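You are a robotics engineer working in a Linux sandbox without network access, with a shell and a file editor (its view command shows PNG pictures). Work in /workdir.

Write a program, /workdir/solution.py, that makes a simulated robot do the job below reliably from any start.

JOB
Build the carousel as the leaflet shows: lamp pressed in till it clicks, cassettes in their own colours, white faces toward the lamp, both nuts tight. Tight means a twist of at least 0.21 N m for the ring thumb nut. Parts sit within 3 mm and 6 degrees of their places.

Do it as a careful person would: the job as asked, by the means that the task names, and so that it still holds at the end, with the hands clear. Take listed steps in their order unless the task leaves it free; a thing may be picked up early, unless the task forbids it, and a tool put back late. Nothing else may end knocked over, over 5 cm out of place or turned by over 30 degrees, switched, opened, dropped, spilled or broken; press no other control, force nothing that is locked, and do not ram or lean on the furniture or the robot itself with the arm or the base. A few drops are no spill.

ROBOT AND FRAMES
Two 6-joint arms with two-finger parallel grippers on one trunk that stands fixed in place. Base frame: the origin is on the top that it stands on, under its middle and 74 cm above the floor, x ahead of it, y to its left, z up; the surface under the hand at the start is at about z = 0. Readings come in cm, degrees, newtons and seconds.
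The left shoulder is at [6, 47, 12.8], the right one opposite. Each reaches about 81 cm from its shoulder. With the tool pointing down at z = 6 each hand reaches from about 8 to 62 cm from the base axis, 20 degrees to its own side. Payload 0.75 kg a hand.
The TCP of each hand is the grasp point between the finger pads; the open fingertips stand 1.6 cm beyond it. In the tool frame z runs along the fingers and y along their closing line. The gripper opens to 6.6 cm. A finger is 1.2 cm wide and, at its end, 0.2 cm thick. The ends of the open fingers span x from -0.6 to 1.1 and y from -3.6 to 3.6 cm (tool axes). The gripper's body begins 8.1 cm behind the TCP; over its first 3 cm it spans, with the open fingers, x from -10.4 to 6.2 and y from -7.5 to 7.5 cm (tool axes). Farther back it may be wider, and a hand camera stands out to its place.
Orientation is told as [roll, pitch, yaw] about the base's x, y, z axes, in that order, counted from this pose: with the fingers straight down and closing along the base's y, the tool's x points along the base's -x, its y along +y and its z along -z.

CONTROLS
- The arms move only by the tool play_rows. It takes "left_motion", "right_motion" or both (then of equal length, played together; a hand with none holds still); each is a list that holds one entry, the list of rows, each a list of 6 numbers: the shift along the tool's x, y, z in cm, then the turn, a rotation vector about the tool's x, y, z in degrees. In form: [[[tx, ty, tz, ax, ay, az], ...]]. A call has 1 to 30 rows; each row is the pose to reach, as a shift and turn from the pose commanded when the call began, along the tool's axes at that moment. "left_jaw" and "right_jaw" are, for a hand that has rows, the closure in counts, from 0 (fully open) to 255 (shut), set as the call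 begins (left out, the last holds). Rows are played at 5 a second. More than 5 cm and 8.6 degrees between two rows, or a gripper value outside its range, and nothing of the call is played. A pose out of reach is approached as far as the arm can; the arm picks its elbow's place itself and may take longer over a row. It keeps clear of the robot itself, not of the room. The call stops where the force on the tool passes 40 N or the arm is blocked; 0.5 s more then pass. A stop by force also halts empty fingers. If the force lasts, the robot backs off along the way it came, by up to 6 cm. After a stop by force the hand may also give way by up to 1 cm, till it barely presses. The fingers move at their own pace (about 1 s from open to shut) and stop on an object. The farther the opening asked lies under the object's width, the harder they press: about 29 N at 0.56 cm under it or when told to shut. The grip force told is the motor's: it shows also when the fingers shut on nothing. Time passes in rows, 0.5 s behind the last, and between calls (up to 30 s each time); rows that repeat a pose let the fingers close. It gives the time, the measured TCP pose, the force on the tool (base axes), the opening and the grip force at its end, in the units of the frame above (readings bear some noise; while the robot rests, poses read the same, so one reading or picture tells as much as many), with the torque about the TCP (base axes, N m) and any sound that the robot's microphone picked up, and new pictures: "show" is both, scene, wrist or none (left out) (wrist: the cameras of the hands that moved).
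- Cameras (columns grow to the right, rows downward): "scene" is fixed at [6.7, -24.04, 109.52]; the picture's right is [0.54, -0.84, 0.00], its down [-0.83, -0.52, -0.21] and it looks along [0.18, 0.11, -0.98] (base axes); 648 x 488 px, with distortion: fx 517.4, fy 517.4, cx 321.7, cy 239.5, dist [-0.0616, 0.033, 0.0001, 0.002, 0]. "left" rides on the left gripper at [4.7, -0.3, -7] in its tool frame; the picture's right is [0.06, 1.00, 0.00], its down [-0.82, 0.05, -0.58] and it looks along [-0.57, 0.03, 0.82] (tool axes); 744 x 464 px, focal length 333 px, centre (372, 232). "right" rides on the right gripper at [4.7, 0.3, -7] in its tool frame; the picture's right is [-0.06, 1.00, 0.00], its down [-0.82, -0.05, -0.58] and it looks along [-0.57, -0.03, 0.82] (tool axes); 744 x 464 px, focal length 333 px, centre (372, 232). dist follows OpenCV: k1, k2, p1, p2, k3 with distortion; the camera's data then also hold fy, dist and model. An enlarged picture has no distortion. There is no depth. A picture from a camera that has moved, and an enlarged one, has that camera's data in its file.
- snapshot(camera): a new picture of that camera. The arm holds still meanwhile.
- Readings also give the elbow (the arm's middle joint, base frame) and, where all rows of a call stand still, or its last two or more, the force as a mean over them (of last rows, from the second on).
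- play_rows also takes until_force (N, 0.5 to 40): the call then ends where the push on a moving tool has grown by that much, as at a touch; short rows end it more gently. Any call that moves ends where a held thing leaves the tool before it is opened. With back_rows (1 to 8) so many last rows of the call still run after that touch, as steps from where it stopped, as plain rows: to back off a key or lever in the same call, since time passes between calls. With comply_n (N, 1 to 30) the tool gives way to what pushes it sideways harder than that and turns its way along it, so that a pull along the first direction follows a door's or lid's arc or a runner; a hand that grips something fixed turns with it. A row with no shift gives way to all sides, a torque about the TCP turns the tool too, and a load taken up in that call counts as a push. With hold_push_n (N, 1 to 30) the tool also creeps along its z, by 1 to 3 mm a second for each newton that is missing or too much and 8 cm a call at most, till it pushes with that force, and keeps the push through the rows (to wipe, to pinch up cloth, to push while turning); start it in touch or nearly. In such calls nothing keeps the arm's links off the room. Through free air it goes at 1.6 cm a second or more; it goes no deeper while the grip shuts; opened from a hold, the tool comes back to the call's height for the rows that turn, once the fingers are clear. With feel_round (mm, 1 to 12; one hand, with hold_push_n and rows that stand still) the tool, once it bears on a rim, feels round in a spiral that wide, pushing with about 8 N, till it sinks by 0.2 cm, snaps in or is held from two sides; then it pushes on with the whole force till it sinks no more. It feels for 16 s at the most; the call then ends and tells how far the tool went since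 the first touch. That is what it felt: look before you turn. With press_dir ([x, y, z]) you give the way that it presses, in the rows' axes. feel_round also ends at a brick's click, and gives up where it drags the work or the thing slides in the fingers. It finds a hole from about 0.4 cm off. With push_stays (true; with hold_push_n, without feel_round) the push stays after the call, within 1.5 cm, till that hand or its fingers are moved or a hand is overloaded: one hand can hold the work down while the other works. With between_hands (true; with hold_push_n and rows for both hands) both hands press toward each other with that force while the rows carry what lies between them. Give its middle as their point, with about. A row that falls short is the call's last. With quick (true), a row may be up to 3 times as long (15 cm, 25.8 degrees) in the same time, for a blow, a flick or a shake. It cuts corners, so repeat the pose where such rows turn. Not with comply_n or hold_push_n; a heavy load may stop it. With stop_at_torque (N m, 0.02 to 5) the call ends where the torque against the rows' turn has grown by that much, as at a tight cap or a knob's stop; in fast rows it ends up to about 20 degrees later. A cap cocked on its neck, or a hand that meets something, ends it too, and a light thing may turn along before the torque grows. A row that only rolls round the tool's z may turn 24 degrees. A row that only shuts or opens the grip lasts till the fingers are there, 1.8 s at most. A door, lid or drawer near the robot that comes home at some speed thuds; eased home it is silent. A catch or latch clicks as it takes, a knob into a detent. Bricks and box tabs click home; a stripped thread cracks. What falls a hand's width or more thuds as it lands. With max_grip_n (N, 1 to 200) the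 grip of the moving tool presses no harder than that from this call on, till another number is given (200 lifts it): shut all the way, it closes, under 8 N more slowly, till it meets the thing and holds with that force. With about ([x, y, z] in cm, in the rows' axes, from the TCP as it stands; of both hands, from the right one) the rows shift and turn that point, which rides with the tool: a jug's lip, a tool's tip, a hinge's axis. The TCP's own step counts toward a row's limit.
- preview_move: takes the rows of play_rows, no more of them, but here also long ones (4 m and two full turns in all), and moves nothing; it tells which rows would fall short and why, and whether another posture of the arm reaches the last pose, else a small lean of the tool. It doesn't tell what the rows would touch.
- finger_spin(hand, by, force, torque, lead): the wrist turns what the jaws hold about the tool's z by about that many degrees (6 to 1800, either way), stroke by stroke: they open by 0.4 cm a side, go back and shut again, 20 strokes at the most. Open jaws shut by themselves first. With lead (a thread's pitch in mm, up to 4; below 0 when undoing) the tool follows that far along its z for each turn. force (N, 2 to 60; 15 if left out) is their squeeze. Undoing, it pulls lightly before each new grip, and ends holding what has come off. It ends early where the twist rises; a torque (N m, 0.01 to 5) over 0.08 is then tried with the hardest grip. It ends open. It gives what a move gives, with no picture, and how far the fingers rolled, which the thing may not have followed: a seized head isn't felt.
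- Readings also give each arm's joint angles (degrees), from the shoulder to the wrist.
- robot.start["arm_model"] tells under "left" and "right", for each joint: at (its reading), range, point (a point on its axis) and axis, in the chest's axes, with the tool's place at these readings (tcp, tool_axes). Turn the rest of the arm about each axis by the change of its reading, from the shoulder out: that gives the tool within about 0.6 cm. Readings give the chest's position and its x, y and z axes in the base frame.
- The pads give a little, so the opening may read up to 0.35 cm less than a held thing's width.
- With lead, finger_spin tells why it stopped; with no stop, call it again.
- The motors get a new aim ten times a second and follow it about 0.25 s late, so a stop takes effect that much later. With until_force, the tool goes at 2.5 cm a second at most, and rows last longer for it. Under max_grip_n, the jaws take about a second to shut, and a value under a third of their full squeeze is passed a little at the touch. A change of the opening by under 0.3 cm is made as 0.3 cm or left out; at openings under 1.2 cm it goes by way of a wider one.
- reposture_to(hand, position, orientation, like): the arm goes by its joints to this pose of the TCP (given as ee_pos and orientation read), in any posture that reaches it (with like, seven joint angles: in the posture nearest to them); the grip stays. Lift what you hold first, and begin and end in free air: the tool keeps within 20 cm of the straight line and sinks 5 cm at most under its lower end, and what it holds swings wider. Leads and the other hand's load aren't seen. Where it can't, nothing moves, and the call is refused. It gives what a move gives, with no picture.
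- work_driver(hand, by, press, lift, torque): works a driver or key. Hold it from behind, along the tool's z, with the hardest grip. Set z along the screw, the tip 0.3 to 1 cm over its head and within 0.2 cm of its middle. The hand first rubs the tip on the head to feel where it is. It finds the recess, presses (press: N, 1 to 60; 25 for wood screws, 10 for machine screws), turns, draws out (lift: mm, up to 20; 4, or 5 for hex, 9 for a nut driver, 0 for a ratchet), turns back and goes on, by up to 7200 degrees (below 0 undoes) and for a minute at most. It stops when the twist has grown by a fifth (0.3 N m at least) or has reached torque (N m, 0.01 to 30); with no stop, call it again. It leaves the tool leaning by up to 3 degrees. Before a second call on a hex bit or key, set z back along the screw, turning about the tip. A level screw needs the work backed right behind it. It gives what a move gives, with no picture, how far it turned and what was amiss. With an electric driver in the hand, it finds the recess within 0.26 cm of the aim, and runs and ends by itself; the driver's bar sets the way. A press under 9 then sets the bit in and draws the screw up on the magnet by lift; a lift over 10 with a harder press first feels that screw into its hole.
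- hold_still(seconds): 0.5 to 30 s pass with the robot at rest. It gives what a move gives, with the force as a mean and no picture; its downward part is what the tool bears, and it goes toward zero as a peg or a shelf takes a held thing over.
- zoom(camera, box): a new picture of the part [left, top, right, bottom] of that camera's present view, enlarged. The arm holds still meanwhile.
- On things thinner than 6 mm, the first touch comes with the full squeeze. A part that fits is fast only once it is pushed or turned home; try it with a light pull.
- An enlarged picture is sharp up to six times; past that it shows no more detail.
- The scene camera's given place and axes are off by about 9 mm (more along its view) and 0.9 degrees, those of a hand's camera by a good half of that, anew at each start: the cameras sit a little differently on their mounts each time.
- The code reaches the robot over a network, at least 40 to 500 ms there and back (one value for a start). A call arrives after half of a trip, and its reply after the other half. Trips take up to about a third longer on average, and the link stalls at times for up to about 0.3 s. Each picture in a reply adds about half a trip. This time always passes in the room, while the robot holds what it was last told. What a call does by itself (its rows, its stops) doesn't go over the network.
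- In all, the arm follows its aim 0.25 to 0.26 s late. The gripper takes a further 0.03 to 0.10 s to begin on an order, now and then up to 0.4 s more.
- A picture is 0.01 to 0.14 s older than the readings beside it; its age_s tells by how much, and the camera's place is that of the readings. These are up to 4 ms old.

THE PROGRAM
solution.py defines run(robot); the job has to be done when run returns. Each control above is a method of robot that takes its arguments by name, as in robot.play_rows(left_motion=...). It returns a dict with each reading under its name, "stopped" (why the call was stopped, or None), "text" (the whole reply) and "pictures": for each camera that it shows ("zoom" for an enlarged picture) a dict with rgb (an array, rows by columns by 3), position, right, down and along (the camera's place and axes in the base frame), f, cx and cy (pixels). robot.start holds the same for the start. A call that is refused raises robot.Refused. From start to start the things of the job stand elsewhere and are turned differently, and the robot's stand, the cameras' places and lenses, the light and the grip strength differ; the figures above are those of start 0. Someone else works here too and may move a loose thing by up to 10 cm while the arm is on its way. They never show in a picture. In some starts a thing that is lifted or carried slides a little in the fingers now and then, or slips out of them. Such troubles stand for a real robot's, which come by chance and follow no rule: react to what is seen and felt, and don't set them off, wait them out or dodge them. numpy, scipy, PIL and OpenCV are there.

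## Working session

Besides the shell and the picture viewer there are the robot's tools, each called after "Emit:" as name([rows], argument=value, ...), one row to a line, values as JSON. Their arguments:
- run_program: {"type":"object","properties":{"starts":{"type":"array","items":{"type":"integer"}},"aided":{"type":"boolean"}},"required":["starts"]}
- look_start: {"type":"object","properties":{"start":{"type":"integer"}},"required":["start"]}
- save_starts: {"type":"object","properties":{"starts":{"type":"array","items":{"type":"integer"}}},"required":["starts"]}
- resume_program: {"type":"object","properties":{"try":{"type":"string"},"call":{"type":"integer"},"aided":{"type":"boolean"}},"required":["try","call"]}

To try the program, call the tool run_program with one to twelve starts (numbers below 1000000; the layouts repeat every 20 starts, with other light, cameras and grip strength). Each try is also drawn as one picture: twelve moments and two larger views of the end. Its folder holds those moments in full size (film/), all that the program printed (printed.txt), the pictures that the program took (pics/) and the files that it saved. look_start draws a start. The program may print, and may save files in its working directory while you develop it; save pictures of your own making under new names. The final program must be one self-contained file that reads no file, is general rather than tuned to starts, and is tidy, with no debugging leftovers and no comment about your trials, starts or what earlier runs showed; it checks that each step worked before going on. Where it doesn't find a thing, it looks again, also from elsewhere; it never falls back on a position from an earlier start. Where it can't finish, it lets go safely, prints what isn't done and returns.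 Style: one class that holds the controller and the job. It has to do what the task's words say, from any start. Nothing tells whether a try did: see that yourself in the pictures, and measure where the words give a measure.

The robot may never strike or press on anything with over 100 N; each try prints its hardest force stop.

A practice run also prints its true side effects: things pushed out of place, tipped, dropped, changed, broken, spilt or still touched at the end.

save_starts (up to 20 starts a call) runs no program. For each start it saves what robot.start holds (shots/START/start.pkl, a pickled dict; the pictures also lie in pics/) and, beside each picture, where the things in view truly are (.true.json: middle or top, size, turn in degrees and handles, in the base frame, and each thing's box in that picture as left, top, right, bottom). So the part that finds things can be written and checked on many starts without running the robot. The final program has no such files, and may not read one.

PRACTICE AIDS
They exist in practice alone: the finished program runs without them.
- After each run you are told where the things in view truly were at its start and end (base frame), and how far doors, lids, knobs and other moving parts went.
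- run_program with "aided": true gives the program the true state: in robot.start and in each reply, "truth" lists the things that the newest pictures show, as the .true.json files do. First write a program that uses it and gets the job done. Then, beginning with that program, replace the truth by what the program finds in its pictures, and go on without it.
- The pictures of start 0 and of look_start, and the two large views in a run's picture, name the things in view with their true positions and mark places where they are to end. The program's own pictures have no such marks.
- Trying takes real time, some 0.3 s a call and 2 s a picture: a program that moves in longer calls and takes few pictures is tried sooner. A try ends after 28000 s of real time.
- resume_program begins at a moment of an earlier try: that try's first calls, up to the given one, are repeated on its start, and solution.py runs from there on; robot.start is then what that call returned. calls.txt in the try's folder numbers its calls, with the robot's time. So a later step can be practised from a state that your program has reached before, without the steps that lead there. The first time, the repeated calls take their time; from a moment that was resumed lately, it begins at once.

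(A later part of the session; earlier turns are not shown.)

Emit:
run_program(starts=[114,115,116,117,118,119])

```text
start 114: the program ran to its end; ended at 1207 s after 773 calls; force stops 0; side effects: none; picture: runs/058_start114/film.png
truly, at the start (base frame, cm): carousel base middle [39.1, -15.6, 7.2], turned -97.0 degrees; red strip cassette middle [39.0, 1.3, 5.5], turned 109.0 degrees; orange strip cassette middle [44.8, -46.0, 5.5], turned -90.0 degrees; yellow strip cassette middle [28.6, 21.7, 5.5], turned -136.0 degrees; green strip cassette middle [44.8, -34.0, 5.5], turned -90.0 degrees; teal strip cassette middle [44.8, -52.0, 5.5], turned -90.0 degrees; blue strip cassette middle [38.6, 22.0, 5.5], turned 168.0 degrees; purple strip cassette middle [47.7, -39.4, 5.5], turned -62.0 degrees; brown strip cassette middle [37.4, 14.6, 5.5], turned -104.0 degrees; filter sleeve middle [26.1, 6.5, 6.1], turned 70.0 degrees; carousel top ring middle [29.0, -40.7, 2.2], turned 21.0 degrees; ring thumb nut middle [46.5, 21.9, 1.4], turned 83.0 degrees; ring thumb nut middle [37.4, 7.9, 1.4], turned 81.0 degrees; lamp tray middle [35.6, 11.0, 1.1], turned -87.0 degrees; light carousel leaflet middle [62.0, -16.0, 13.3], turned -90.0 degrees; teal test t-shirt middle [50.0, 40.6, 2.8], its own corners (two of the hem, then the upper outer ends) [[56.3, 38.8, 0.2], [53.4, 47.5, 0.2], [50.4, 50.2, 0.1], [54.4, 32.4, 0.1]], the middle of its top edge [40.0, 42.7, 0.2], 20% lying open
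truly, at the end (base frame, cm): carousel base middle [39.2, -15.7, 7.2], turned -98.0 degrees; red strip cassette middle [35.6, -9.0, 7.0], turned 28.0 degrees; orange strip cassette middle [32.3, -12.4, 7.0], turned 64.0 degrees; yellow strip cassette middle [31.7, -17.1, 7.0], turned 101.0 degrees; green strip cassette middle [33.9, -21.1, 7.0], turned 136.0 degrees; blue strip cassette middle [46.0, -19.0, 7.0], turned -116.0 degrees; purple strip cassette middle [46.6, -14.5, 7.0], turned -80.0 degrees; brown strip cassette middle [44.5, -10.3, 7.0], turned -44.0 degrees; filter sleeve middle [39.2, -15.8, 7.6], turned 46.0 degrees; carousel top ring middle [39.2, -15.8, 13.4], turned 82.0 degrees; arc lamp middle [39.2, -15.7, 7.2], turned -110.0 degrees; ring thumb nut middle [40.2, -8.2, 13.8], turned 134.0 degrees; ring thumb nut middle [38.1, -23.2, 13.8], turned -31.0 degrees; ring tray middle [35.0, -43.0, 1.1], turned -90.0 degrees; teal test t-shirt middle [50.0, 40.6, 2.8], its own corners (two of the hem, then the upper outer ends) [[56.3, 38.8, 0.2], [53.4, 47.5, 0.2], [50.4, 50.2, 0.1], [54.4, 32.4, 0.1]], the middle of its top edge [40.0, 42.7, 0.2], 20% lying open; black coupling middle [51.5, -42.3, 0.9], turned 148.0 degrees
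The carousel is built.

start 115: the program ran to its end; ended at 1271 s after 686 calls; force stops 0; side effects: none; picture: runs/058_start115/film.png
truly, at the start (base frame, cm): carousel base middle [30.1, -21.1, 7.2], turned -91.0 degrees; red strip cassette middle [23.5, -5.0, 5.5], turned -141.0 degrees; orange strip cassette middle [47.9, -57.4, 5.5], turned 103.0 degrees; yellow strip cassette middle [38.1, -4.2, 5.5], turned -63.0 degrees; green strip cassette middle [47.8, -43.0, 5.5], turned 72.0 degrees; teal strip cassette middle [44.8, -57.0, 5.5], turned -90.0 degrees; blue strip cassette middle [30.0, -5.6, 5.5], turned -2.0 degrees; purple strip cassette middle [48.1, -48.9, 5.5], turned 100.0 degrees; brown strip cassette middle [21.8, 5.9, 5.5], turned -98.0 degrees; filter sleeve middle [40.8, 16.3, 6.1], turned 108.0 degrees; carousel top ring middle [30.4, -45.8, 2.4], turned 168.0 degrees; arc lamp middle [43.5, 0.0, 5.7], turned -90.0 degrees; ring thumb nut middle [36.7, 2.0, 1.4], turned 77.0 degrees; ring thumb nut middle [28.9, 10.8, 1.4], turned 19.0 degrees; lamp tray middle [35.0, 6.0, 1.1], turned -90.0 degrees; light carousel leaflet middle [62.1, -15.2, 13.3], turned -87.0 degrees
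truly, at the end (base frame, cm): carousel base middle [30.1, -21.2, 7.2], turned -91.0 degrees; red strip cassette middle [25.8, -14.9, 7.0], turned 34.0 degrees; orange strip cassette middle [22.9, -18.7, 7.0], turned 71.0 degrees; yellow strip cassette middle [22.8, -23.4, 7.0], turned 107.0 degrees; green strip cassette middle [25.4, -27.2, 7.0], turned 142.0 degrees; teal strip cassette middle [34.3, -27.4, 7.0], turned -145.0 degrees; blue strip cassette middle [37.3, -23.7, 7.0], turned -110.0 degrees; purple strip cassette middle [37.4, -19.1, 7.0], turned -73.0 degrees; brown strip cassette middle [34.7, -15.1, 7.0], turned -37.0 degrees; filter sleeve middle [30.0, -21.2, 7.6], turned 47.0 degrees; carousel top ring middle [30.1, -21.2, 13.4], turned 88.0 degrees; arc lamp middle [30.1, -21.2, 7.2], turned -92.0 degrees; ring thumb nut middle [29.9, -28.8, 13.8], turned -24.0 degrees; ring thumb nut middle [30.2, -13.6, 13.8], turned -66.0 degrees; ring tray middle [35.0, -48.0, 1.1], turned -90.0 degrees; teal test t-shirt middle [50.0, 35.6, 2.8], its own corners (two of the hem, then the upper outer ends) [[56.3, 33.8, 0.2], [53.4, 42.5, 0.2], [50.4, 45.2, 0.1], [54.4, 27.4, 0.1]], the middle of its top edge [40.0, 37.7, 0.2], 20% lying open
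The carousel is built.

start 116: the program ran to its end; ended at 957 s after 664 calls; force stops 0; side effects: none; picture: runs/058_start116/film.png
truly, at the start (base frame, cm): carousel base middle [26.5, -20.3, 7.2], turned 96.0 degrees; red strip cassette middle [28.9, -4.7, 5.5], turned 119.0 degrees; orange strip cassette middle [44.8, -51.0, 5.5], turned -90.0 degrees; yellow strip cassette middle [23.6, -4.2, 5.5], turned -32.0 degrees; green strip cassette middle [44.8, -39.0, 5.5], turned -90.0 degrees; teal strip cassette middle [48.2, -58.6, 5.5], turned -96.0 degrees; blue strip cassette middle [37.2, -1.4, 5.5], turned -154.0 degrees; purple strip cassette middle [44.8, -45.0, 5.5], turned -90.0 degrees; brown strip cassette middle [37.7, 8.9, 5.5], turned 89.0 degrees; filter sleeve middle [45.6, 15.2, 6.1], turned 149.0 degrees; carousel top ring middle [28.7, -56.4, 2.5], turned 32.0 degrees; arc lamp middle [43.5, 0.0, 5.7], turned -90.0 degrees; ring thumb nut middle [28.5, 14.1, 1.4], turned 86.0 degrees; ring thumb nut middle [22.8, 4.5, 1.4], turned -52.0 degrees; lamp tray middle [35.0, 6.0, 1.1], turned -90.0 degrees; light carousel leaflet middle [63.0, -19.3, 13.3], turned -89.0 degrees
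truly, at the end (base frame, cm): carousel base middle [26.5, -20.3, 7.2], turned 96.0 degrees; red strip cassette middle [31.5, -26.0, 7.0], turned -138.0 degrees; orange strip cassette middle [33.9, -21.9, 7.0], turned -102.0 degrees; yellow strip cassette middle [33.5, -17.3, 7.0], turned -67.0 degrees; green strip cassette middle [30.3, -13.8, 7.0], turned -30.0 degrees; teal strip cassette middle [21.5, -14.6, 7.0], turned 42.0 degrees; blue strip cassette middle [19.2, -18.7, 7.0], turned 77.0 degrees; purple strip cassette middle [19.6, -23.4, 7.0], turned 114.0 degrees; brown strip cassette middle [22.7, -26.9, 7.0], turned 149.0 degrees; filter sleeve middle [26.5, -20.3, 7.6], turned 95.0 degrees; carousel top ring middle [26.5, -20.3, 13.4], turned 96.0 degrees; arc lamp middle [26.5, -20.3, 7.2], turned -84.0 degrees; ring thumb nut middle [27.3, -27.9, 13.8], turned -1.0 degrees; ring thumb nut middle [25.8, -12.8, 13.8], turned -12.0 degrees; ring tray middle [34.9, -48.0, 1.1], turned -90.0 degrees; teal test t-shirt middle [50.0, 35.6, 2.8], its own corners (two of the hem, then the upper outer ends) [[56.3, 33.8, 0.2], [53.4, 42.5, 0.2], [50.4, 45.2, 0.1], [54.4, 27.4, 0.1]], the middle of its top edge [40.0, 37.7, 0.2], 20% lying open
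The carousel is built.

start 117: the program ran to its end; ended at 1372 s after 710 calls; force stops 0; side effects: none; picture: runs/058_start117/film.png
truly, at the start (base frame, cm): carousel base middle [22.2, -17.8, 7.2], turned 93.0 degrees; red strip cassette middle [32.5, 2.0, 5.5], turned -90.0 degrees; orange strip cassette middle [46.5, -47.5, 5.5], turned 95.0 degrees; yellow strip cassette middle [37.7, 0.4, 5.5], turned 138.0 degrees; green strip cassette middle [44.8, -34.0, 5.5], turned -90.0 degrees; teal strip cassette middle [44.8, -52.0, 5.5], turned -90.0 degrees; blue strip cassette middle [28.8, 0.4, 5.5], turned -26.0 degrees; purple strip cassette middle [44.8, -40.0, 5.5], turned -90.0 degrees; brown strip cassette middle [38.2, 10.6, 5.5], turned -166.0 degrees; filter sleeve middle [39.2, 18.8, 6.1], turned -32.0 degrees; carousel top ring middle [30.5, -43.0, 2.5], turned -90.0 degrees; arc lamp middle [43.5, 5.0, 5.7], turned -90.0 degrees; ring thumb nut middle [18.0, 23.6, 0.9], turned 65.0 degrees; ring thumb nut middle [22.3, 16.3, 1.4], turned -25.0 degrees; lamp tray middle [35.0, 11.0, 1.1], turned -90.0 degrees; blue coupling middle [56.0, -72.1, 0.9], turned -116.0 degrees
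truly, at the end (base frame, cm): carousel base middle [22.2, -17.8, 7.2], turned 93.0 degrees; red strip cassette middle [27.0, -23.8, 7.0], turned -141.0 degrees; orange strip cassette middle [29.6, -19.7, 7.0], turned -104.0 degrees; yellow strip cassette middle [29.3, -15.1, 7.0], turned -69.0 degrees; green strip cassette middle [26.4, -11.5, 7.0], turned -33.0 degrees; teal strip cassette middle [17.4, -12.0, 7.0], turned 38.0 degrees; blue strip cassette middle [14.8, -15.9, 7.0], turned 75.0 degrees; purple strip cassette middle [15.1, -20.6, 7.0], turned 111.0 degrees; brown strip cassette middle [18.1, -24.2, 7.0], turned 147.0 degrees; filter sleeve middle [22.2, -17.9, 7.6], turned -75.0 degrees; carousel top ring middle [22.1, -17.9, 13.4], turned -87.0 degrees; arc lamp middle [22.2, -17.8, 7.2], turned -86.0 degrees; ring thumb nut middle [22.6, -25.4, 13.8], turned -20.0 degrees; ring thumb nut middle [21.8, -10.2, 13.8], turned -118.0 degrees; ring tray middle [35.0, -43.0, 1.1], turned -90.0 degrees; teal test t-shirt middle [50.0, 40.6, 2.8], its own corners (two of the hem, then the upper outer ends) [[56.3, 38.8, 0.2], [53.4, 47.5, 0.2], [50.4, 50.2, 0.1], [54.4, 32.4, 0.1]], the middle of its top edge [40.0, 42.7, 0.2], 20% lying open
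The carousel is built.

start 118: the program ran to its end; ended at 1072 s after 656 calls; force stops 0; side effects: none; picture: runs/058_start118/film.png
truly, at the start (base frame, cm): carousel base middle [26.3, -27.7, 7.2], turned -1.0 degrees; red strip cassette middle [29.3, 7.6, 5.5], turned 59.0 degrees; orange strip cassette middle [44.8, -56.0, 5.5], turned -90.0 degrees; yellow strip cassette middle [20.3, 2.7, 5.0], turned -91.0 degrees; green strip cassette middle [44.8, -44.0, 5.5], turned -90.0 degrees; teal strip cassette middle [50.3, -43.0, 5.0], turned 87.0 degrees; blue strip cassette middle [30.2, 12.4, 5.5], turned -51.0 degrees; purple strip cassette middle [48.1, -51.6, 5.5], turned 99.0 degrees; brown strip cassette middle [36.4, -7.2, 5.5], turned 52.0 degrees; filter sleeve middle [38.0, 8.1, 6.1], turned -40.0 degrees; carousel top ring middle [30.7, -58.9, 2.3], turned 75.0 degrees; arc lamp middle [43.9, -4.5, 5.7], turned -92.0 degrees; ring thumb nut middle [26.2, 2.8, 1.4], turned -116.0 degrees; ring thumb nut middle [26.9, -5.7, 1.4], turned -58.0 degrees; lamp tray middle [35.6, 1.9, 1.1], turned -92.0 degrees; light carousel leaflet middle [62.0, -26.0, 13.3], turned -90.0 degrees
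truly, at the end (base frame, cm): carousel base middle [26.4, -27.7, 7.2], turned -1.0 degrees; red strip cassette middle [20.1, -32.1, 7.0], turned 125.0 degrees; orange strip cassette middle [23.9, -34.9, 7.0], turned 161.0 degrees; yellow strip cassette middle [28.5, -34.9, 7.0], turned -163.0 degrees; green strip cassette middle [32.4, -32.2, 7.0], turned -127.0 degrees; teal strip cassette middle [32.6, -23.3, 7.0], turned -55.0 degrees; blue strip cassette middle [28.9, -20.5, 7.0], turned -19.0 degrees; purple strip cassette middle [24.2, -20.4, 7.0], turned 17.0 degrees; brown strip cassette middle [20.4, -23.1, 7.0], turned 53.0 degrees; filter sleeve middle [26.4, -27.7, 7.6], turned -100.0 degrees; carousel top ring middle [26.4, -27.6, 13.4], turned 179.0 degrees; arc lamp middle [26.4, -27.7, 7.2], turned -94.0 degrees; ring thumb nut middle [18.8, -27.5, 13.8], turned -131.0 degrees; ring thumb nut middle [34.0, -27.8, 13.8], turned -106.0 degrees; ring tray middle [34.9, -53.0, 1.1], turned -90.0 degrees; teal test t-shirt middle [50.0, 30.6, 2.8], its own corners (two of the hem, then the upper outer ends) [[56.3, 28.8, 0.2], [53.4, 37.5, 0.2], [50.4, 40.2, 0.1], [54.4, 22.4, 0.1]], the middle of its top edge [40.0, 32.7, 0.2], 20% lying open
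The carousel is built.

start 119: the program ran to its end; ended at 1146 s after 750 calls; force stops 0; side effects: none; picture: runs/058_start119/film.png
truly, at the start (base frame, cm): carousel base middle [29.3, -21.0, 7.2], turned 101.0 degrees; red strip cassette middle [38.1, -2.2, 5.5], turned -168.0 degrees; orange strip cassette middle [50.2, -63.0, 1.5], turned 36.0 degrees; yellow strip cassette middle [29.8, 15.8, 5.5], turned -11.0 degrees; green strip cassette middle [44.8, -39.0, 5.5], turned -90.0 degrees; teal strip cassette middle [48.0, -46.5, 5.5], turned -103.0 degrees; blue strip cassette middle [36.2, 2.3, 5.5], turned 121.0 degrees; purple strip cassette middle [44.8, -45.0, 5.5], turned -90.0 degrees; brown strip cassette middle [23.4, 16.0, 5.5], turned 175.0 degrees; filter sleeve middle [40.1, 14.1, 6.1], turned 57.0 degrees; carousel top ring middle [28.7, -51.1, 2.2], turned -14.0 degrees; arc lamp middle [43.5, 0.0, 5.7], turned -90.0 degrees; ring thumb nut middle [23.2, 10.0, 1.4], turned -169.0 degrees; ring thumb nut middle [26.8, 4.3, 1.4], turned -33.0 degrees; lamp tray middle [35.0, 6.0, 1.1], turned -90.0 degrees; light carousel leaflet middle [61.2, -18.8, 13.3], turned -91.0 degrees
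truly, at the end (base frame, cm): carousel base middle [29.4, -21.0, 7.2], turned 102.0 degrees; red strip cassette middle [34.9, -26.1, 7.0], turned -132.0 degrees; orange strip cassette middle [36.9, -21.8, 7.0], turned -96.0 degrees; yellow strip cassette middle [35.9, -17.2, 7.0], turned -61.0 degrees; green strip cassette middle [32.4, -14.0, 7.0], turned -24.0 degrees; teal strip cassette middle [23.8, -15.9, 7.0], turned 47.0 degrees; blue strip cassette middle [21.8, -20.2, 7.0], turned 84.0 degrees; purple strip cassette middle [22.7, -24.8, 7.0], turned 120.0 degrees; brown strip cassette middle [26.2, -27.9, 7.0], turned 155.0 degrees; filter sleeve middle [29.3, -21.0, 7.6], turned -7.0 degrees; carousel top ring middle [29.4, -20.9, 13.4], turned -78.0 degrees; arc lamp middle [29.4, -21.0, 7.2], turned -94.0 degrees; ring thumb nut middle [30.9, -28.4, 13.8], turned 47.0 degrees; ring thumb nut middle [27.8, -13.5, 13.8], turned -49.0 degrees; ring tray middle [35.0, -48.0, 1.1], turned -90.0 degrees; teal test t-shirt middle [50.0, 35.6, 2.8], its own corners (two of the hem, then the upper outer ends) [[56.3, 33.8, 0.2], [53.4, 42.5, 0.2], [50.4, 45.2, 0.1], [54.4, 27.4, 0.1]], the middle of its top edge [40.0, 37.7, 0.2], 20% lying open
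The carousel is built.
```

```bash
cd /workdir; md5sum solution.py; wc -l solution.py; ls
```

```text
cb8fddc5f1e88a2ccd83e8200d1f2973  solution.py
1808 solution.py
an.py
dev
dev_bak_ctx4
dev_bak_ctx5a
dev_bak_ctx6a
dev_bak_ctx7a
dev_bak_ctx8a
dev_bak_ctx8b
dev_bak_ctx8c
dev_bak_ctx8d
lg.sh
mk.sh
mont.py
pics
rs.sh
runs
shots
solution.py
start0
tw.sh
v
```

Emit:
run_program(starts=[100,101,102,103,104,105,106])

```text
start 100: the program ran to its end; ended at 1094 s after 732 calls; force stops 0; side effects: none; picture: runs/059_start100/film.png
truly, at the start (base frame, cm): carousel base middle [28.3, -21.0, 7.2], turned 76.0 degrees; red strip cassette middle [30.0, 11.0, 5.5], turned 65.0 degrees; orange strip cassette middle [44.8, -51.0, 5.5], turned -90.0 degrees; yellow strip cassette middle [37.0, 10.0, 5.5], turned -54.0 degrees; green strip cassette middle [44.8, -39.0, 5.5], turned -90.0 degrees; teal strip cassette middle [48.3, -42.0, 5.5], turned 88.0 degrees; blue strip cassette middle [24.8, 16.3, 5.5], turned 7.0 degrees; purple strip cassette middle [44.8, -45.0, 5.5], turned -90.0 degrees; brown strip cassette middle [30.3, 15.8, 5.5], turned 98.0 degrees; filter sleeve middle [37.6, 0.5, 6.1], turned 157.0 degrees; carousel top ring middle [30.5, -54.4, 2.4], turned 143.0 degrees; arc lamp middle [43.5, 0.0, 5.7], turned -90.0 degrees; ring thumb nut middle [45.3, 13.8, 1.4], turned 65.0 degrees; ring thumb nut middle [22.2, 9.2, 1.4], turned 16.0 degrees; lamp tray middle [35.0, 6.0, 1.1], turned -90.0 degrees; teal test t-shirt middle [50.0, 35.6, 2.8], its own corners (two of the hem, then the upper outer ends) [[56.3, 33.8, 0.2], [53.4, 42.5, 0.2], [50.4, 45.2, 0.1], [54.4, 27.4, 0.1]], the middle of its top edge [40.0, 37.7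, 0.2], 20% lying open
truly, at the end (base frame, cm): carousel base middle [28.3, -21.0, 7.2], turned 76.0 degrees; red strip cassette middle [31.2, -28.1, 7.0], turned -158.0 degrees; orange strip cassette middle [34.8, -25.0, 7.0], turned -122.0 degrees; yellow strip cassette middle [35.9, -20.4, 7.0], turned -86.0 degrees; green strip cassette middle [34.0, -16.1, 7.0], turned -50.0 degrees; teal strip cassette middle [25.4, -14.0, 7.0], turned 23.0 degrees; blue strip cassette middle [21.9, -17.0, 7.0], turned 58.0 degrees; purple strip cassette middle [20.7, -21.6, 7.0], turned 94.0 degrees; brown strip cassette middle [22.5, -25.9, 7.0], turned 130.0 degrees; filter sleeve middle [28.3, -21.0, 7.6], turned 101.0 degrees; carousel top ring middle [28.3, -21.1, 13.4], turned 76.0 degrees; arc lamp middle [28.3, -21.0, 7.2], turned -75.0 degrees; ring thumb nut middle [30.1, -13.6, 13.8], turned -92.0 degrees; ring thumb nut middle [26.5, -28.4, 13.8], turned -109.0 degrees; ring tray middle [35.0, -48.0, 1.1], turned -90.0 degrees; teal test t-shirt middle [50.0, 35.6, 2.8], its own corners (two of the hem, then the upper outer ends) [[56.3, 33.8, 0.2], [53.4, 42.5, 0.2], [50.4, 45.2, 0.1], [54.4, 27.4, 0.1]], the middle of its top edge [40.0, 37.7, 0.2], 20% lying open
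The carousel is built.

start 101: the program ran to its end; ended at 1264 s after 714 calls; force stops 0; side effects: none; picture: runs/059_start101/film.png
truly, at the start (base frame, cm): carousel base middle [34.0, -20.7, 7.2], turned -97.0 degrees; red strip cassette middle [25.4, 6.0, 5.5], turned 31.0 degrees; orange strip cassette middle [48.0, -51.2, 5.5], turned -72.0 degrees; yellow strip cassette middle [45.2, 14.6, 5.5], turned 79.0 degrees; green strip cassette middle [47.5, -55.6, 5.6], turned -32.0 degrees; teal strip cassette middle [48.4, -42.3, 5.5], turned -88.0 degrees; blue strip cassette middle [33.8, 19.5, 5.0], turned 176.0 degrees; purple strip cassette middle [44.8, -45.0, 5.5], turned -90.0 degrees; brown strip cassette middle [36.5, -5.5, 5.5], turned -171.0 degrees; filter sleeve middle [37.7, 10.9, 6.1], turned -139.0 degrees; carousel top ring middle [33.2, -53.5, 2.5], turned -173.0 degrees; arc lamp middle [43.3, -0.4, 5.7], turned -91.0 degrees; ring thumb nut middle [25.6, 15.3, 1.4], turned 0.0 degrees; ring thumb nut middle [25.7, -2.8, 1.4], turned -118.0 degrees; lamp tray middle [34.9, 5.7, 1.1], turned -91.0 degrees; teal test t-shirt middle [50.0, 35.6, 2.8], its own corners (two of the hem, then the upper outer ends) [[56.3, 33.8, 0.2], [53.4, 42.5, 0.2], [50.4, 45.2, 0.1], [54.4, 27.4, 0.1]], the middle of its top edge [40.0, 37.7, 0.2], 20% lying open
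truly, at the end (base frame, cm): carousel base middle [33.9, -20.6, 7.2], turned -97.0 degrees; red strip cassette middle [30.3, -13.9, 7.0], turned 29.0 degrees; orange strip cassette middle [27.0, -17.3, 7.0], turned 65.0 degrees; yellow strip cassette middle [26.5, -22.1, 7.0], turned 101.0 degrees; green strip cassette middle [28.8, -26.2, 7.0], turned 137.0 degrees; teal strip cassette middle [37.6, -27.2, 7.0], turned -151.0 degrees; blue strip cassette middle [40.8, -23.8, 7.0], turned -115.0 degrees; purple strip cassette middle [41.4, -19.2, 7.0], turned -79.0 degrees; brown strip cassette middle [39.1, -14.9, 7.0], turned -43.0 degrees; filter sleeve middle [33.9, -20.6, 7.6], turned 155.0 degrees; carousel top ring middle [34.0, -20.7, 13.4], turned -97.0 degrees; arc lamp middle [33.9, -20.6, 7.2], turned -97.0 degrees; ring thumb nut middle [34.8, -13.0, 13.8], turned -129.0 degrees; ring thumb nut middle [33.0, -28.1, 13.8], turned -170.0 degrees; ring tray middle [35.0, -48.0, 1.1], turned -90.0 degrees; teal test t-shirt middle [50.0, 35.6, 2.8], its own corners (two of the hem, then the upper outer ends) [[56.3, 33.8, 0.2], [53.4, 42.5, 0.2], [50.4, 45.2, 0.1], [54.4, 27.4, 0.1]], the middle of its top edge [40.0, 37.7, 0.2], 20% lying open
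The carousel is built.

start 102: the program ran to its end; ended at 1094 s after 625 calls; force stops 0; side effects: none; picture: runs/059_start102/film.png
truly, at the start (base frame, cm): carousel base middle [26.1, -25.5, 7.2], turned -10.0 degrees; red strip cassette middle [22.3, 5.8, 5.5], turned 73.0 degrees; orange strip cassette middle [44.8, -56.0, 5.5], turned -90.0 degrees; yellow strip cassette middle [36.9, 7.2, 5.5], turned -165.0 degrees; green strip cassette middle [44.8, -44.0, 5.5], turned -90.0 degrees; teal strip cassette middle [44.8, -62.0, 5.5], turned -90.0 degrees; blue strip cassette middle [35.6, -7.6, 5.5], turned -105.0 degrees; purple strip cassette middle [47.3, -49.6, 5.5], turned -81.0 degrees; brown strip cassette middle [29.1, 3.1, 5.5], turned 42.0 degrees; filter sleeve middle [22.5, -0.6, 6.1], turned -8.0 degrees; carousel top ring middle [29.8, -55.6, 2.4], turned 12.0 degrees; arc lamp middle [42.8, -4.6, 5.7], turned -90.0 degrees; ring thumb nut middle [27.2, 8.8, 1.4], turned -15.0 degrees; ring thumb nut middle [27.6, -8.1, 1.4], turned 174.0 degrees; lamp tray middle [34.3, 1.3, 1.1], turned -90.0 degrees; teal test t-shirt middle [50.0, 30.6, 2.8], its own corners (two of the hem, then the upper outer ends) [[56.3, 28.8, 0.2], [53.4, 37.5, 0.2], [50.4, 40.2, 0.1], [54.4, 22.4, 0.1]], the middle of its top edge [40.0, 32.7, 0.2], 20% lying open
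truly, at the end (base frame, cm): carousel base middle [26.2, -25.6, 7.2], turned -10.0 degrees; red strip cassette middle [19.3, -29.0, 7.0], turned 116.0 degrees; orange strip cassette middle [22.7, -32.3, 7.0], turned 152.0 degrees; yellow strip cassette middle [27.3, -33.1, 7.0], turned -172.0 degrees; green strip cassette middle [31.5, -31.1, 7.0], turned -136.0 degrees; teal strip cassette middle [33.0, -22.2, 7.0], turned -64.0 degrees; blue strip cassette middle [29.8, -18.9, 7.0], turned -28.0 degrees; purple strip cassette middle [25.1, -18.1, 7.0], turned 8.0 degrees; brown strip cassette middle [20.9, -20.2, 7.0], turned 44.0 degrees; filter sleeve middle [26.3, -25.6, 7.6], turned -19.0 degrees; carousel top ring middle [26.2, -25.6, 13.4], turned 171.0 degrees; arc lamp middle [26.2, -25.6, 7.2], turned -84.0 degrees; ring thumb nut middle [18.7, -24.3, 13.8], turned -69.0 degrees; ring thumb nut middle [33.7, -26.9, 13.8], turned 146.0 degrees; ring tray middle [35.0, -53.0, 1.1], turned -90.0 degrees; teal test t-shirt middle [50.0, 30.6, 2.8], its own corners (two of the hem, then the upper outer ends) [[56.3, 28.8, 0.2], [53.4, 37.5, 0.2], [50.4, 40.2, 0.1], [54.4, 22.4, 0.1]], the middle of its top edge [40.0, 32.7, 0.2], 20% lying open
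The carousel is built.

start 103: the program ran to its end; ended at 1049 s after 723 calls; force stops 0; side effects: none; picture: runs/059_start103/film.png
truly, at the start (base frame, cm): carousel base middle [31.1, -19.2, 7.2], turned -88.0 degrees; red strip cassette middle [37.7, -3.8, 5.5], turned -115.0 degrees; orange strip cassette middle [27.4, -40.4, 5.5], turned -10.0 degrees; yellow strip cassette middle [23.3, 8.9, 5.5], turned 66.0 degrees; green strip cassette middle [47.9, -42.2, 5.5], turned 93.0 degrees; teal strip cassette middle [44.8, -57.0, 5.5], turned -90.0 degrees; blue strip cassette middle [37.1, 8.5, 5.5], turned 87.0 degrees; purple strip cassette middle [47.5, -55.0, 5.5], turned 79.0 degrees; brown strip cassette middle [27.7, 0.5, 5.5], turned -76.0 degrees; filter sleeve middle [42.2, 11.8, 6.1], turned -93.0 degrees; carousel top ring middle [29.9, -53.5, 2.4], turned -14.0 degrees; arc lamp middle [41.6, 0.8, 5.7], turned -93.0 degrees; ring thumb nut middle [23.7, 17.5, 1.4], turned -2.0 degrees; ring thumb nut middle [28.2, 14.7, 1.4], turned 9.0 degrees; lamp tray middle [33.5, 7.3, 1.1], turned -93.0 degrees; teal test t-shirt middle [50.0, 35.6, 2.8], its own corners (two of the hem, then the upper outer ends) [[56.3, 33.8, 0.2], [53.4, 42.5, 0.2], [50.4, 45.2, 0.1], [54.4, 27.4, 0.1]], the middle of its top edge [40.0, 37.7, 0.2], 20% lying open
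truly, at the end (base frame, cm): carousel base middle [31.0, -19.2, 7.2], turned -87.0 degrees; red strip cassette middle [26.2, -13.3, 7.0], turned 38.0 degrees; orange strip cassette middle [23.6, -17.2, 7.0], turned 75.0 degrees; yellow strip cassette middle [23.9, -21.9, 7.0], turned 110.0 degrees; green strip cassette middle [26.8, -25.6, 7.0], turned 146.0 degrees; teal strip cassette middle [35.7, -25.2, 7.0], turned -141.0 degrees; blue strip cassette middle [38.4, -21.2, 7.0], turned -105.0 degrees; purple strip cassette middle [38.1, -16.5, 7.0], turned -69.0 degrees; brown strip cassette middle [35.2, -12.9, 7.0], turned -33.0 degrees; filter sleeve middle [31.0, -19.2, 7.6], turned -151.0 degrees; carousel top ring middle [30.9, -19.3, 13.4], turned -88.0 degrees; arc lamp middle [31.0, -19.2, 7.2], turned -93.0 degrees; ring thumb nut middle [31.3, -26.8, 13.8], turned -61.0 degrees; ring thumb nut middle [30.6, -11.6, 13.8], turned -92.0 degrees; ring tray middle [34.9, -47.9, 1.1], turned -90.0 degrees; teal test t-shirt middle [50.0, 35.6, 2.8], its own corners (two of the hem, then the upper outer ends) [[56.3, 33.8, 0.2], [53.4, 42.5, 0.2], [50.4, 45.2, 0.1], [54.4, 27.4, 0.1]], the middle of its top edge [40.0, 37.7, 0.2], 20% lying open
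The carousel is built.

start 104: the program ran to its end; ended at 1012 s after 709 calls; force stops 0; side effects: none; picture: runs/059_start104/film.png
truly, at the start (base frame, cm): carousel base middle [36.6, -20.7, 7.2], turned -172.0 degrees; red strip cassette middle [37.5, 10.7, 5.5], turned 117.0 degrees; orange strip cassette middle [44.8, -51.0, 5.5], turned -90.0 degrees; yellow strip cassette middle [24.2, 17.4, 5.5], turned -168.0 degrees; green strip cassette middle [47.9, -44.3, 5.5], turned 95.0 degrees; teal strip cassette middle [44.8, -57.0, 5.5], turned -90.0 degrees; blue strip cassette middle [28.7, 17.2, 5.5], turned 81.0 degrees; purple strip cassette middle [44.8, -45.0, 5.5], turned -90.0 degrees; brown strip cassette middle [25.1, 4.3, 5.5], turned 39.0 degrees; filter sleeve middle [44.2, 11.7, 6.1], turned -90.0 degrees; carousel top ring middle [30.5, -48.0, 2.5], turned -90.0 degrees; arc lamp middle [44.2, 0.7, 5.7], turned -90.0 degrees; ring thumb nut middle [30.7, 8.9, 1.4], turned 171.0 degrees; ring thumb nut middle [26.0, -1.7, 1.4], turned 134.0 degrees; lamp tray middle [35.7, 6.7, 1.1], turned -90.0 degrees; light carousel leaflet middle [62.0, -21.0, 13.3], turned -90.0 degrees
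truly, at the end (base frame, cm): carousel base middle [36.6, -20.7, 7.2], turned -172.0 degrees; red strip cassette middle [42.0, -15.4, 7.0], turned -46.0 degrees; orange strip cassette middle [37.9, -13.1, 7.0], turned -10.0 degrees; yellow strip cassette middle [33.2, -13.9, 7.0], turned 26.0 degrees; green strip cassette middle [29.8, -17.2, 7.0], turned 62.0 degrees; teal strip cassette middle [31.2, -26.0, 7.0], turned 134.0 degrees; blue strip cassette middle [35.3, -28.2, 7.0], turned 170.0 degrees; purple strip cassette middle [39.9, -27.4, 7.0], turned -154.0 degrees; brown strip cassette middle [43.4, -24.2, 7.0], turned -118.0 degrees; filter sleeve middle [36.5, -20.7, 7.6], turned -158.0 degrees; carousel top ring middle [36.6, -20.7, 13.4], turned 8.0 degrees; arc lamp middle [36.6, -20.7, 7.2], turned -97.0 degrees; ring thumb nut middle [44.1, -19.6, 13.8], turned 44.0 degrees; ring thumb nut middle [29.1, -21.8, 13.8], turned 74.0 degrees; ring tray middle [35.0, -48.0, 1.1], turned -90.0 degrees; teal test t-shirt middle [50.0, 35.6, 2.8], its own corners (two of the hem, then the upper outer ends) [[56.3, 33.8, 0.2], [53.4, 42.5, 0.2], [50.4, 45.2, 0.1], [54.4, 27.4, 0.1]], the middle of its top edge [40.0, 37.7, 0.2], 20% lying open
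The carousel is built.

start 105: the program ran to its end; ended at 1200 s after 709 calls; force stops 0; side effects: none; picture: runs/059_start105/film.png
truly, at the start (base frame, cm): carousel base middle [27.6, -21.6, 7.2], turned -83.0 degrees; red strip cassette middle [36.4, 1.5, 5.5], turned -35.0 degrees; orange strip cassette middle [44.8, -51.0, 5.5], turned -90.0 degrees; yellow strip cassette middle [38.6, -4.6, 5.5], turned -103.0 degrees; green strip cassette middle [44.8, -39.0, 5.5], turned -90.0 degrees; teal strip cassette middle [44.8, -57.0, 5.5], turned -90.0 degrees; blue strip cassette middle [28.9, 7.6, 5.5], turned -86.0 degrees; purple strip cassette middle [44.8, -45.0, 5.5], turned -90.0 degrees; brown strip cassette middle [24.8, 17.2, 5.5], turned -157.0 degrees; filter sleeve middle [42.3, 11.4, 6.1], turned -88.0 degrees; carousel top ring middle [31.3, -59.4, 2.2], turned -161.0 degrees; arc lamp middle [42.7, 0.4, 5.7], turned -88.0 degrees; ring thumb nut middle [33.7, 13.3, 1.4], turned 49.0 degrees; ring thumb nut middle [23.9, 6.8, 1.4], turned -121.0 degrees; lamp tray middle [34.0, 6.1, 1.1], turned -88.0 degrees; light carousel leaflet middle [62.8, -17.2, 13.3], turned -89.0 degrees
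truly, at the end (base frame, cm): carousel base middle [27.7, -21.7, 7.2], turned -83.0 degrees; red strip cassette middle [22.5, -16.2, 7.0], turned 43.0 degrees; orange strip cassette middle [20.2, -20.3, 7.0], turned 79.0 degrees; yellow strip cassette middle [20.7, -24.9, 7.0], turned 115.0 degrees; green strip cassette middle [24.0, -28.3, 7.0], turned 151.0 degrees; teal strip cassette middle [32.8, -27.2, 7.0], turned -136.0 degrees; blue strip cassette middle [35.1, -23.1, 7.0], turned -101.0 degrees; purple strip cassette middle [34.5, -18.3, 7.0], turned -65.0 degrees; brown strip cassette middle [31.3, -15.0, 7.0], turned -29.0 degrees; filter sleeve middle [27.7, -21.6, 7.6], turned -144.0 degrees; carousel top ring middle [27.7, -21.6, 13.4], turned -83.0 degrees; arc lamp middle [27.7, -21.7, 7.2], turned -80.0 degrees; ring thumb nut middle [26.7, -14.1, 13.8], turned -72.0 degrees; ring thumb nut middle [28.6, -29.2, 13.8], turned -156.0 degrees; ring tray middle [35.0, -48.0, 1.1], turned -90.0 degrees; teal test t-shirt middle [50.0, 35.6, 2.8], its own corners (two of the hem, then the upper outer ends) [[56.3, 33.8, 0.2], [53.4, 42.5, 0.2], [50.4, 45.2, 0.1], [54.4, 27.4, 0.1]], the middle of its top edge [40.0, 37.7, 0.2], 20% lying open
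The carousel is built.

start 106: the program ran to its end; ended at 1240 s after 675 calls; force stops 0; side effects: none; picture: runs/059_start106/film.png
truly, at the start (base frame, cm): carousel base middle [32.0, -21.6, 7.2], turned -86.0 degrees; red strip cassette middle [33.1, 15.3, 5.5], turned 72.0 degrees; orange strip cassette middle [44.8, -51.0, 5.5], turned -90.0 degrees; yellow strip cassette middle [28.2, 9.7, 5.5], turned -123.0 degrees; green strip cassette middle [47.2, -40.8, 5.5], turned -112.0 degrees; teal strip cassette middle [44.8, -57.0, 5.5], turned -90.0 degrees; blue strip cassette middle [36.6, -2.0, 5.5], turned -78.0 degrees; purple strip cassette middle [49.2, -33.8, 5.0], turned 160.0 degrees; brown strip cassette middle [33.5, 1.9, 5.5], turned 170.0 degrees; filter sleeve middle [43.8, 13.1, 6.1], turned 173.0 degrees; carousel top ring middle [33.4, -60.7, 2.3], turned 3.0 degrees; arc lamp middle [40.9, -1.4, 5.7], turned -90.0 degrees; ring thumb nut middle [35.3, 6.4, 1.4], turned 110.0 degrees; ring thumb nut middle [24.9, 4.0, 1.4], turned -12.0 degrees; lamp tray middle [32.4, 4.6, 1.1], turned -90.0 degrees; light carousel leaflet middle [62.0, -21.0, 13.3], turned -90.0 degrees
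truly, at the end (base frame, cm): carousel base middle [32.0, -21.6, 7.2], turned -86.0 degrees; red strip cassette middle [27.1, -15.7, 7.0], turned 40.0 degrees; orange strip cassette middle [24.5, -19.8, 7.0], turned 76.0 degrees; yellow strip cassette middle [24.9, -24.4, 7.0], turned 112.0 degrees; green strip cassette middle [28.0, -28.1, 7.0], turned 148.0 degrees; blue strip cassette middle [39.3, -23.4, 7.0], turned -104.0 degrees; purple strip cassette middle [39.0, -18.8, 7.0], turned -68.0 degrees; brown strip cassette middle [36.0, -15.2, 7.0], turned -32.0 degrees; filter sleeve middle [31.9, -21.7, 7.6], turned 113.0 degrees; carousel top ring middle [31.9, -21.6, 13.4], turned 94.0 degrees; arc lamp middle [32.0, -21.6, 7.2], turned -86.0 degrees; ring thumb nut middle [31.4, -14.0, 13.8], turned 87.0 degrees; ring thumb nut middle [32.5, -29.2, 13.8], turned -75.0 degrees; ring tray middle [35.0, -48.0, 1.1], turned -90.0 degrees; teal test t-shirt middle [50.0, 35.6, 2.8], its own corners (two of the hem, then the upper outer ends) [[56.3, 33.8, 0.2], [53.4, 42.5, 0.2], [50.4, 45.2, 0.1], [54.4, 27.4, 0.1]], the middle of its top edge [40.0, 37.7, 0.2], 20% lying open; black coupling middle [51.5, -47.3, 0.9], turned 148.0 degrees
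The carousel is built.
```

View /workdir/runs/059_start106/film.png

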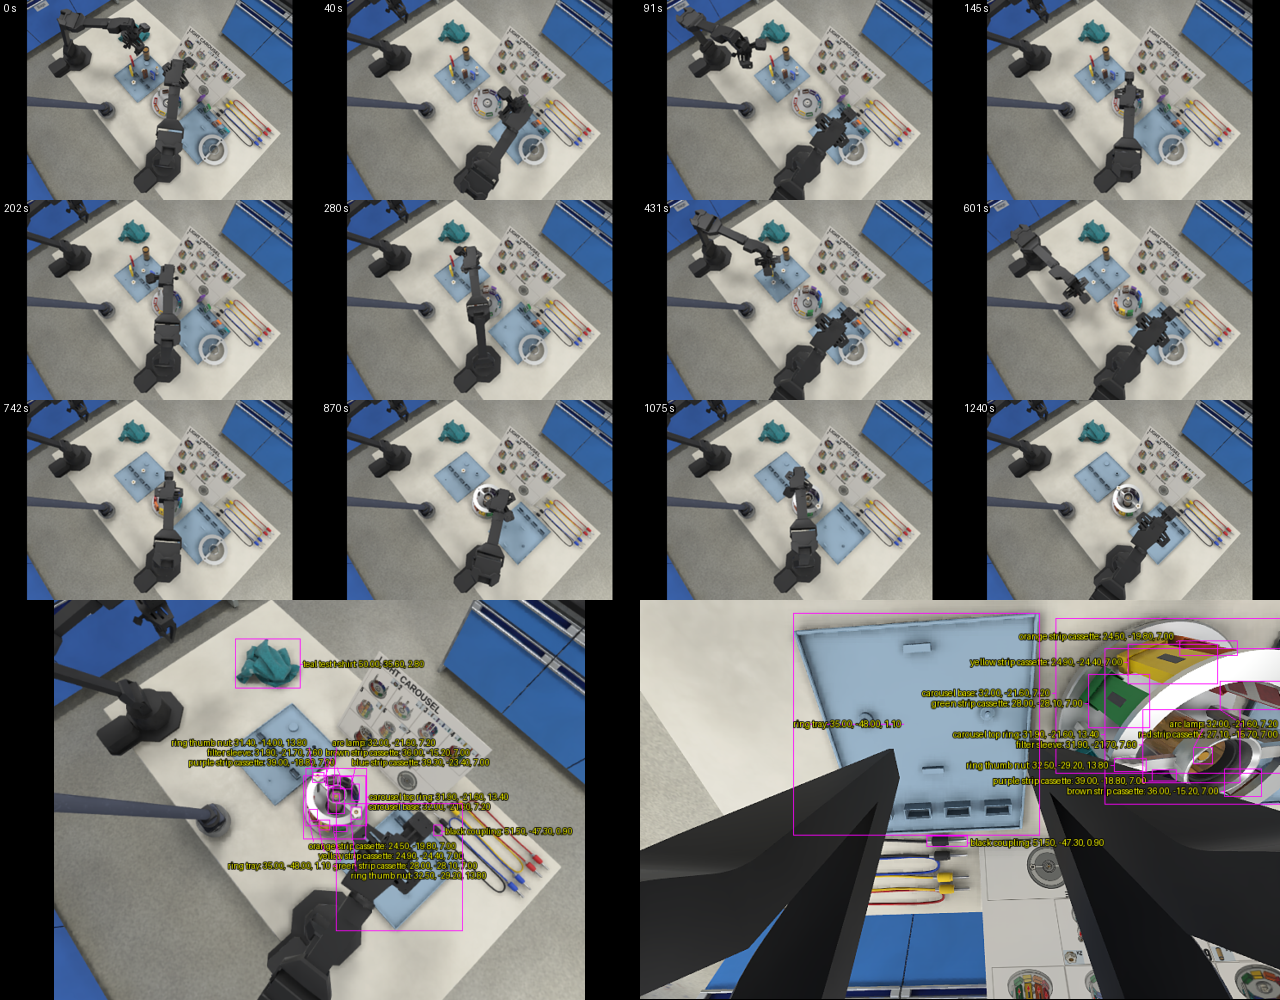

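```bash
cd /workdir; ls runs/059_start106 runs/059_start106/film; for d in runs/058_* runs/059_*; do echo "$d: $(cat $d/printed.txt | tr '\n' ' ') calls $(wc -l < $d/calls.txt)"; done; head -5 runs/059_start106/calls.txt
```

```text
runs/059_start106:
calls.txt
film
film.png
pics
printed.txt
solution.py

runs/059_start106/film:
00_0s.png
01_40s.png
02_91s.png
03_145s.png
04_202s.png
05_280s.png
06_431s.png
07_601s.png
08_742s.png
09_870s.png
10_1075s.png
11_1240s.png
runs/058_start114: The carousel is built.  calls 773
runs/058_start115: The carousel is built.  calls 686
runs/058_start116: The carousel is built.  calls 664
runs/058_start117: The carousel is built.  calls 710
runs/058_start118: The carousel is built.  calls 656
runs/058_start119: The carousel is built.  calls 750
runs/059_start100: The carousel is built.  calls 732
runs/059_start101: The carousel is built.  calls 714
runs/059_start102: The carousel is built.  calls 625
runs/059_start103: The carousel is built.  calls 723
runs/059_start104: The carousel is built.  calls 709
runs/059_start105: The carousel is built.  calls 709
runs/059_start106: The carousel is built.  calls 675
1 3.0 s play_rows
2 4.8 s play_rows
3 6.1 s play_rows
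4 6.5 s snapshot
5 8.3 s play_rows
```

```bash
cd /workdir; ls runs/059_start106/pics | grep -v json | tail -40 | tr '\n' ' '; cat mont.py
```

```text
452_right.png 463_right.png 466_right.png 474_right.png 478_right.png 481_right.png 493_right.png 497_right.png 504_right.png 506_right.png 509_right.png 520_right.png 524_right.png 534_right.png 540_right.png 547_right.png 553_right.png 559_right.png 565_right.png 572_right.png 578_right.png 584_right.png 594_left.png 597_left.png 609_left.png 621_right.png 624_right.png 635_right.png 638_right.png 658_right.png 664_right.png 670_right.png 676_right.png 682_right.png 689_right.png 695_right.png 701_right.png 707_right.png 714_right.png 720_right.png import sys,cv2,numpy as np
def mont(files,out,cols=2,scale=1.0,labels=None):
    ims=[cv2.imread(f) if isinstance(f,str) else f for f in files]
    ims=[cv2.resize(i,None,fx=scale,fy=scale,interpolation=cv2.INTER_AREA if scale<1 else cv2.INTER_CUBIC) for i in ims]
    h=max(i.shape[0] for i in ims);w=max(i.shape[1] for i in ims)
    rows=(len(ims)+cols-1)//cols
    M=np.zeros((rows*h,cols*w,3),np.uint8)
    for k,i in enumerate(ims):
        r,c=divmod(k,cols);M[r*h:r*h+i.shape[0],c*w:c*w+i.shape[1]]=i
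        lab=labels[k] if labels else (files[k].split('/')[-1][:-4] if isinstance(files[k],str) else '')
        cv2.putText(M,str(lab),(c*w+3,r*h+14),0,0.45,(0,0,0),3);cv2.putText(M,str(lab),(c*w+3,r*h+14),0,0.45,(0,255,255),1)
    cv2.imwrite(out,M,[cv2.IMWRITE_JPEG_QUALITY,90] if out.endswith('jpg') else [])
if __name__=='__main__':
    mont(sys.argv[4:],sys.argv[1],int(sys.argv[2]),float(sys.argv[3]))
```

```bash
cd /workdir; P=runs/059_start106/pics; python3 mont.py v/t106.jpg 2 0.9 $P/452_right.png $P/493_right.png $P/504_right.png $P/506_right.png $P/509_right.png $P/624_right.png
```

```text
(no output)
```

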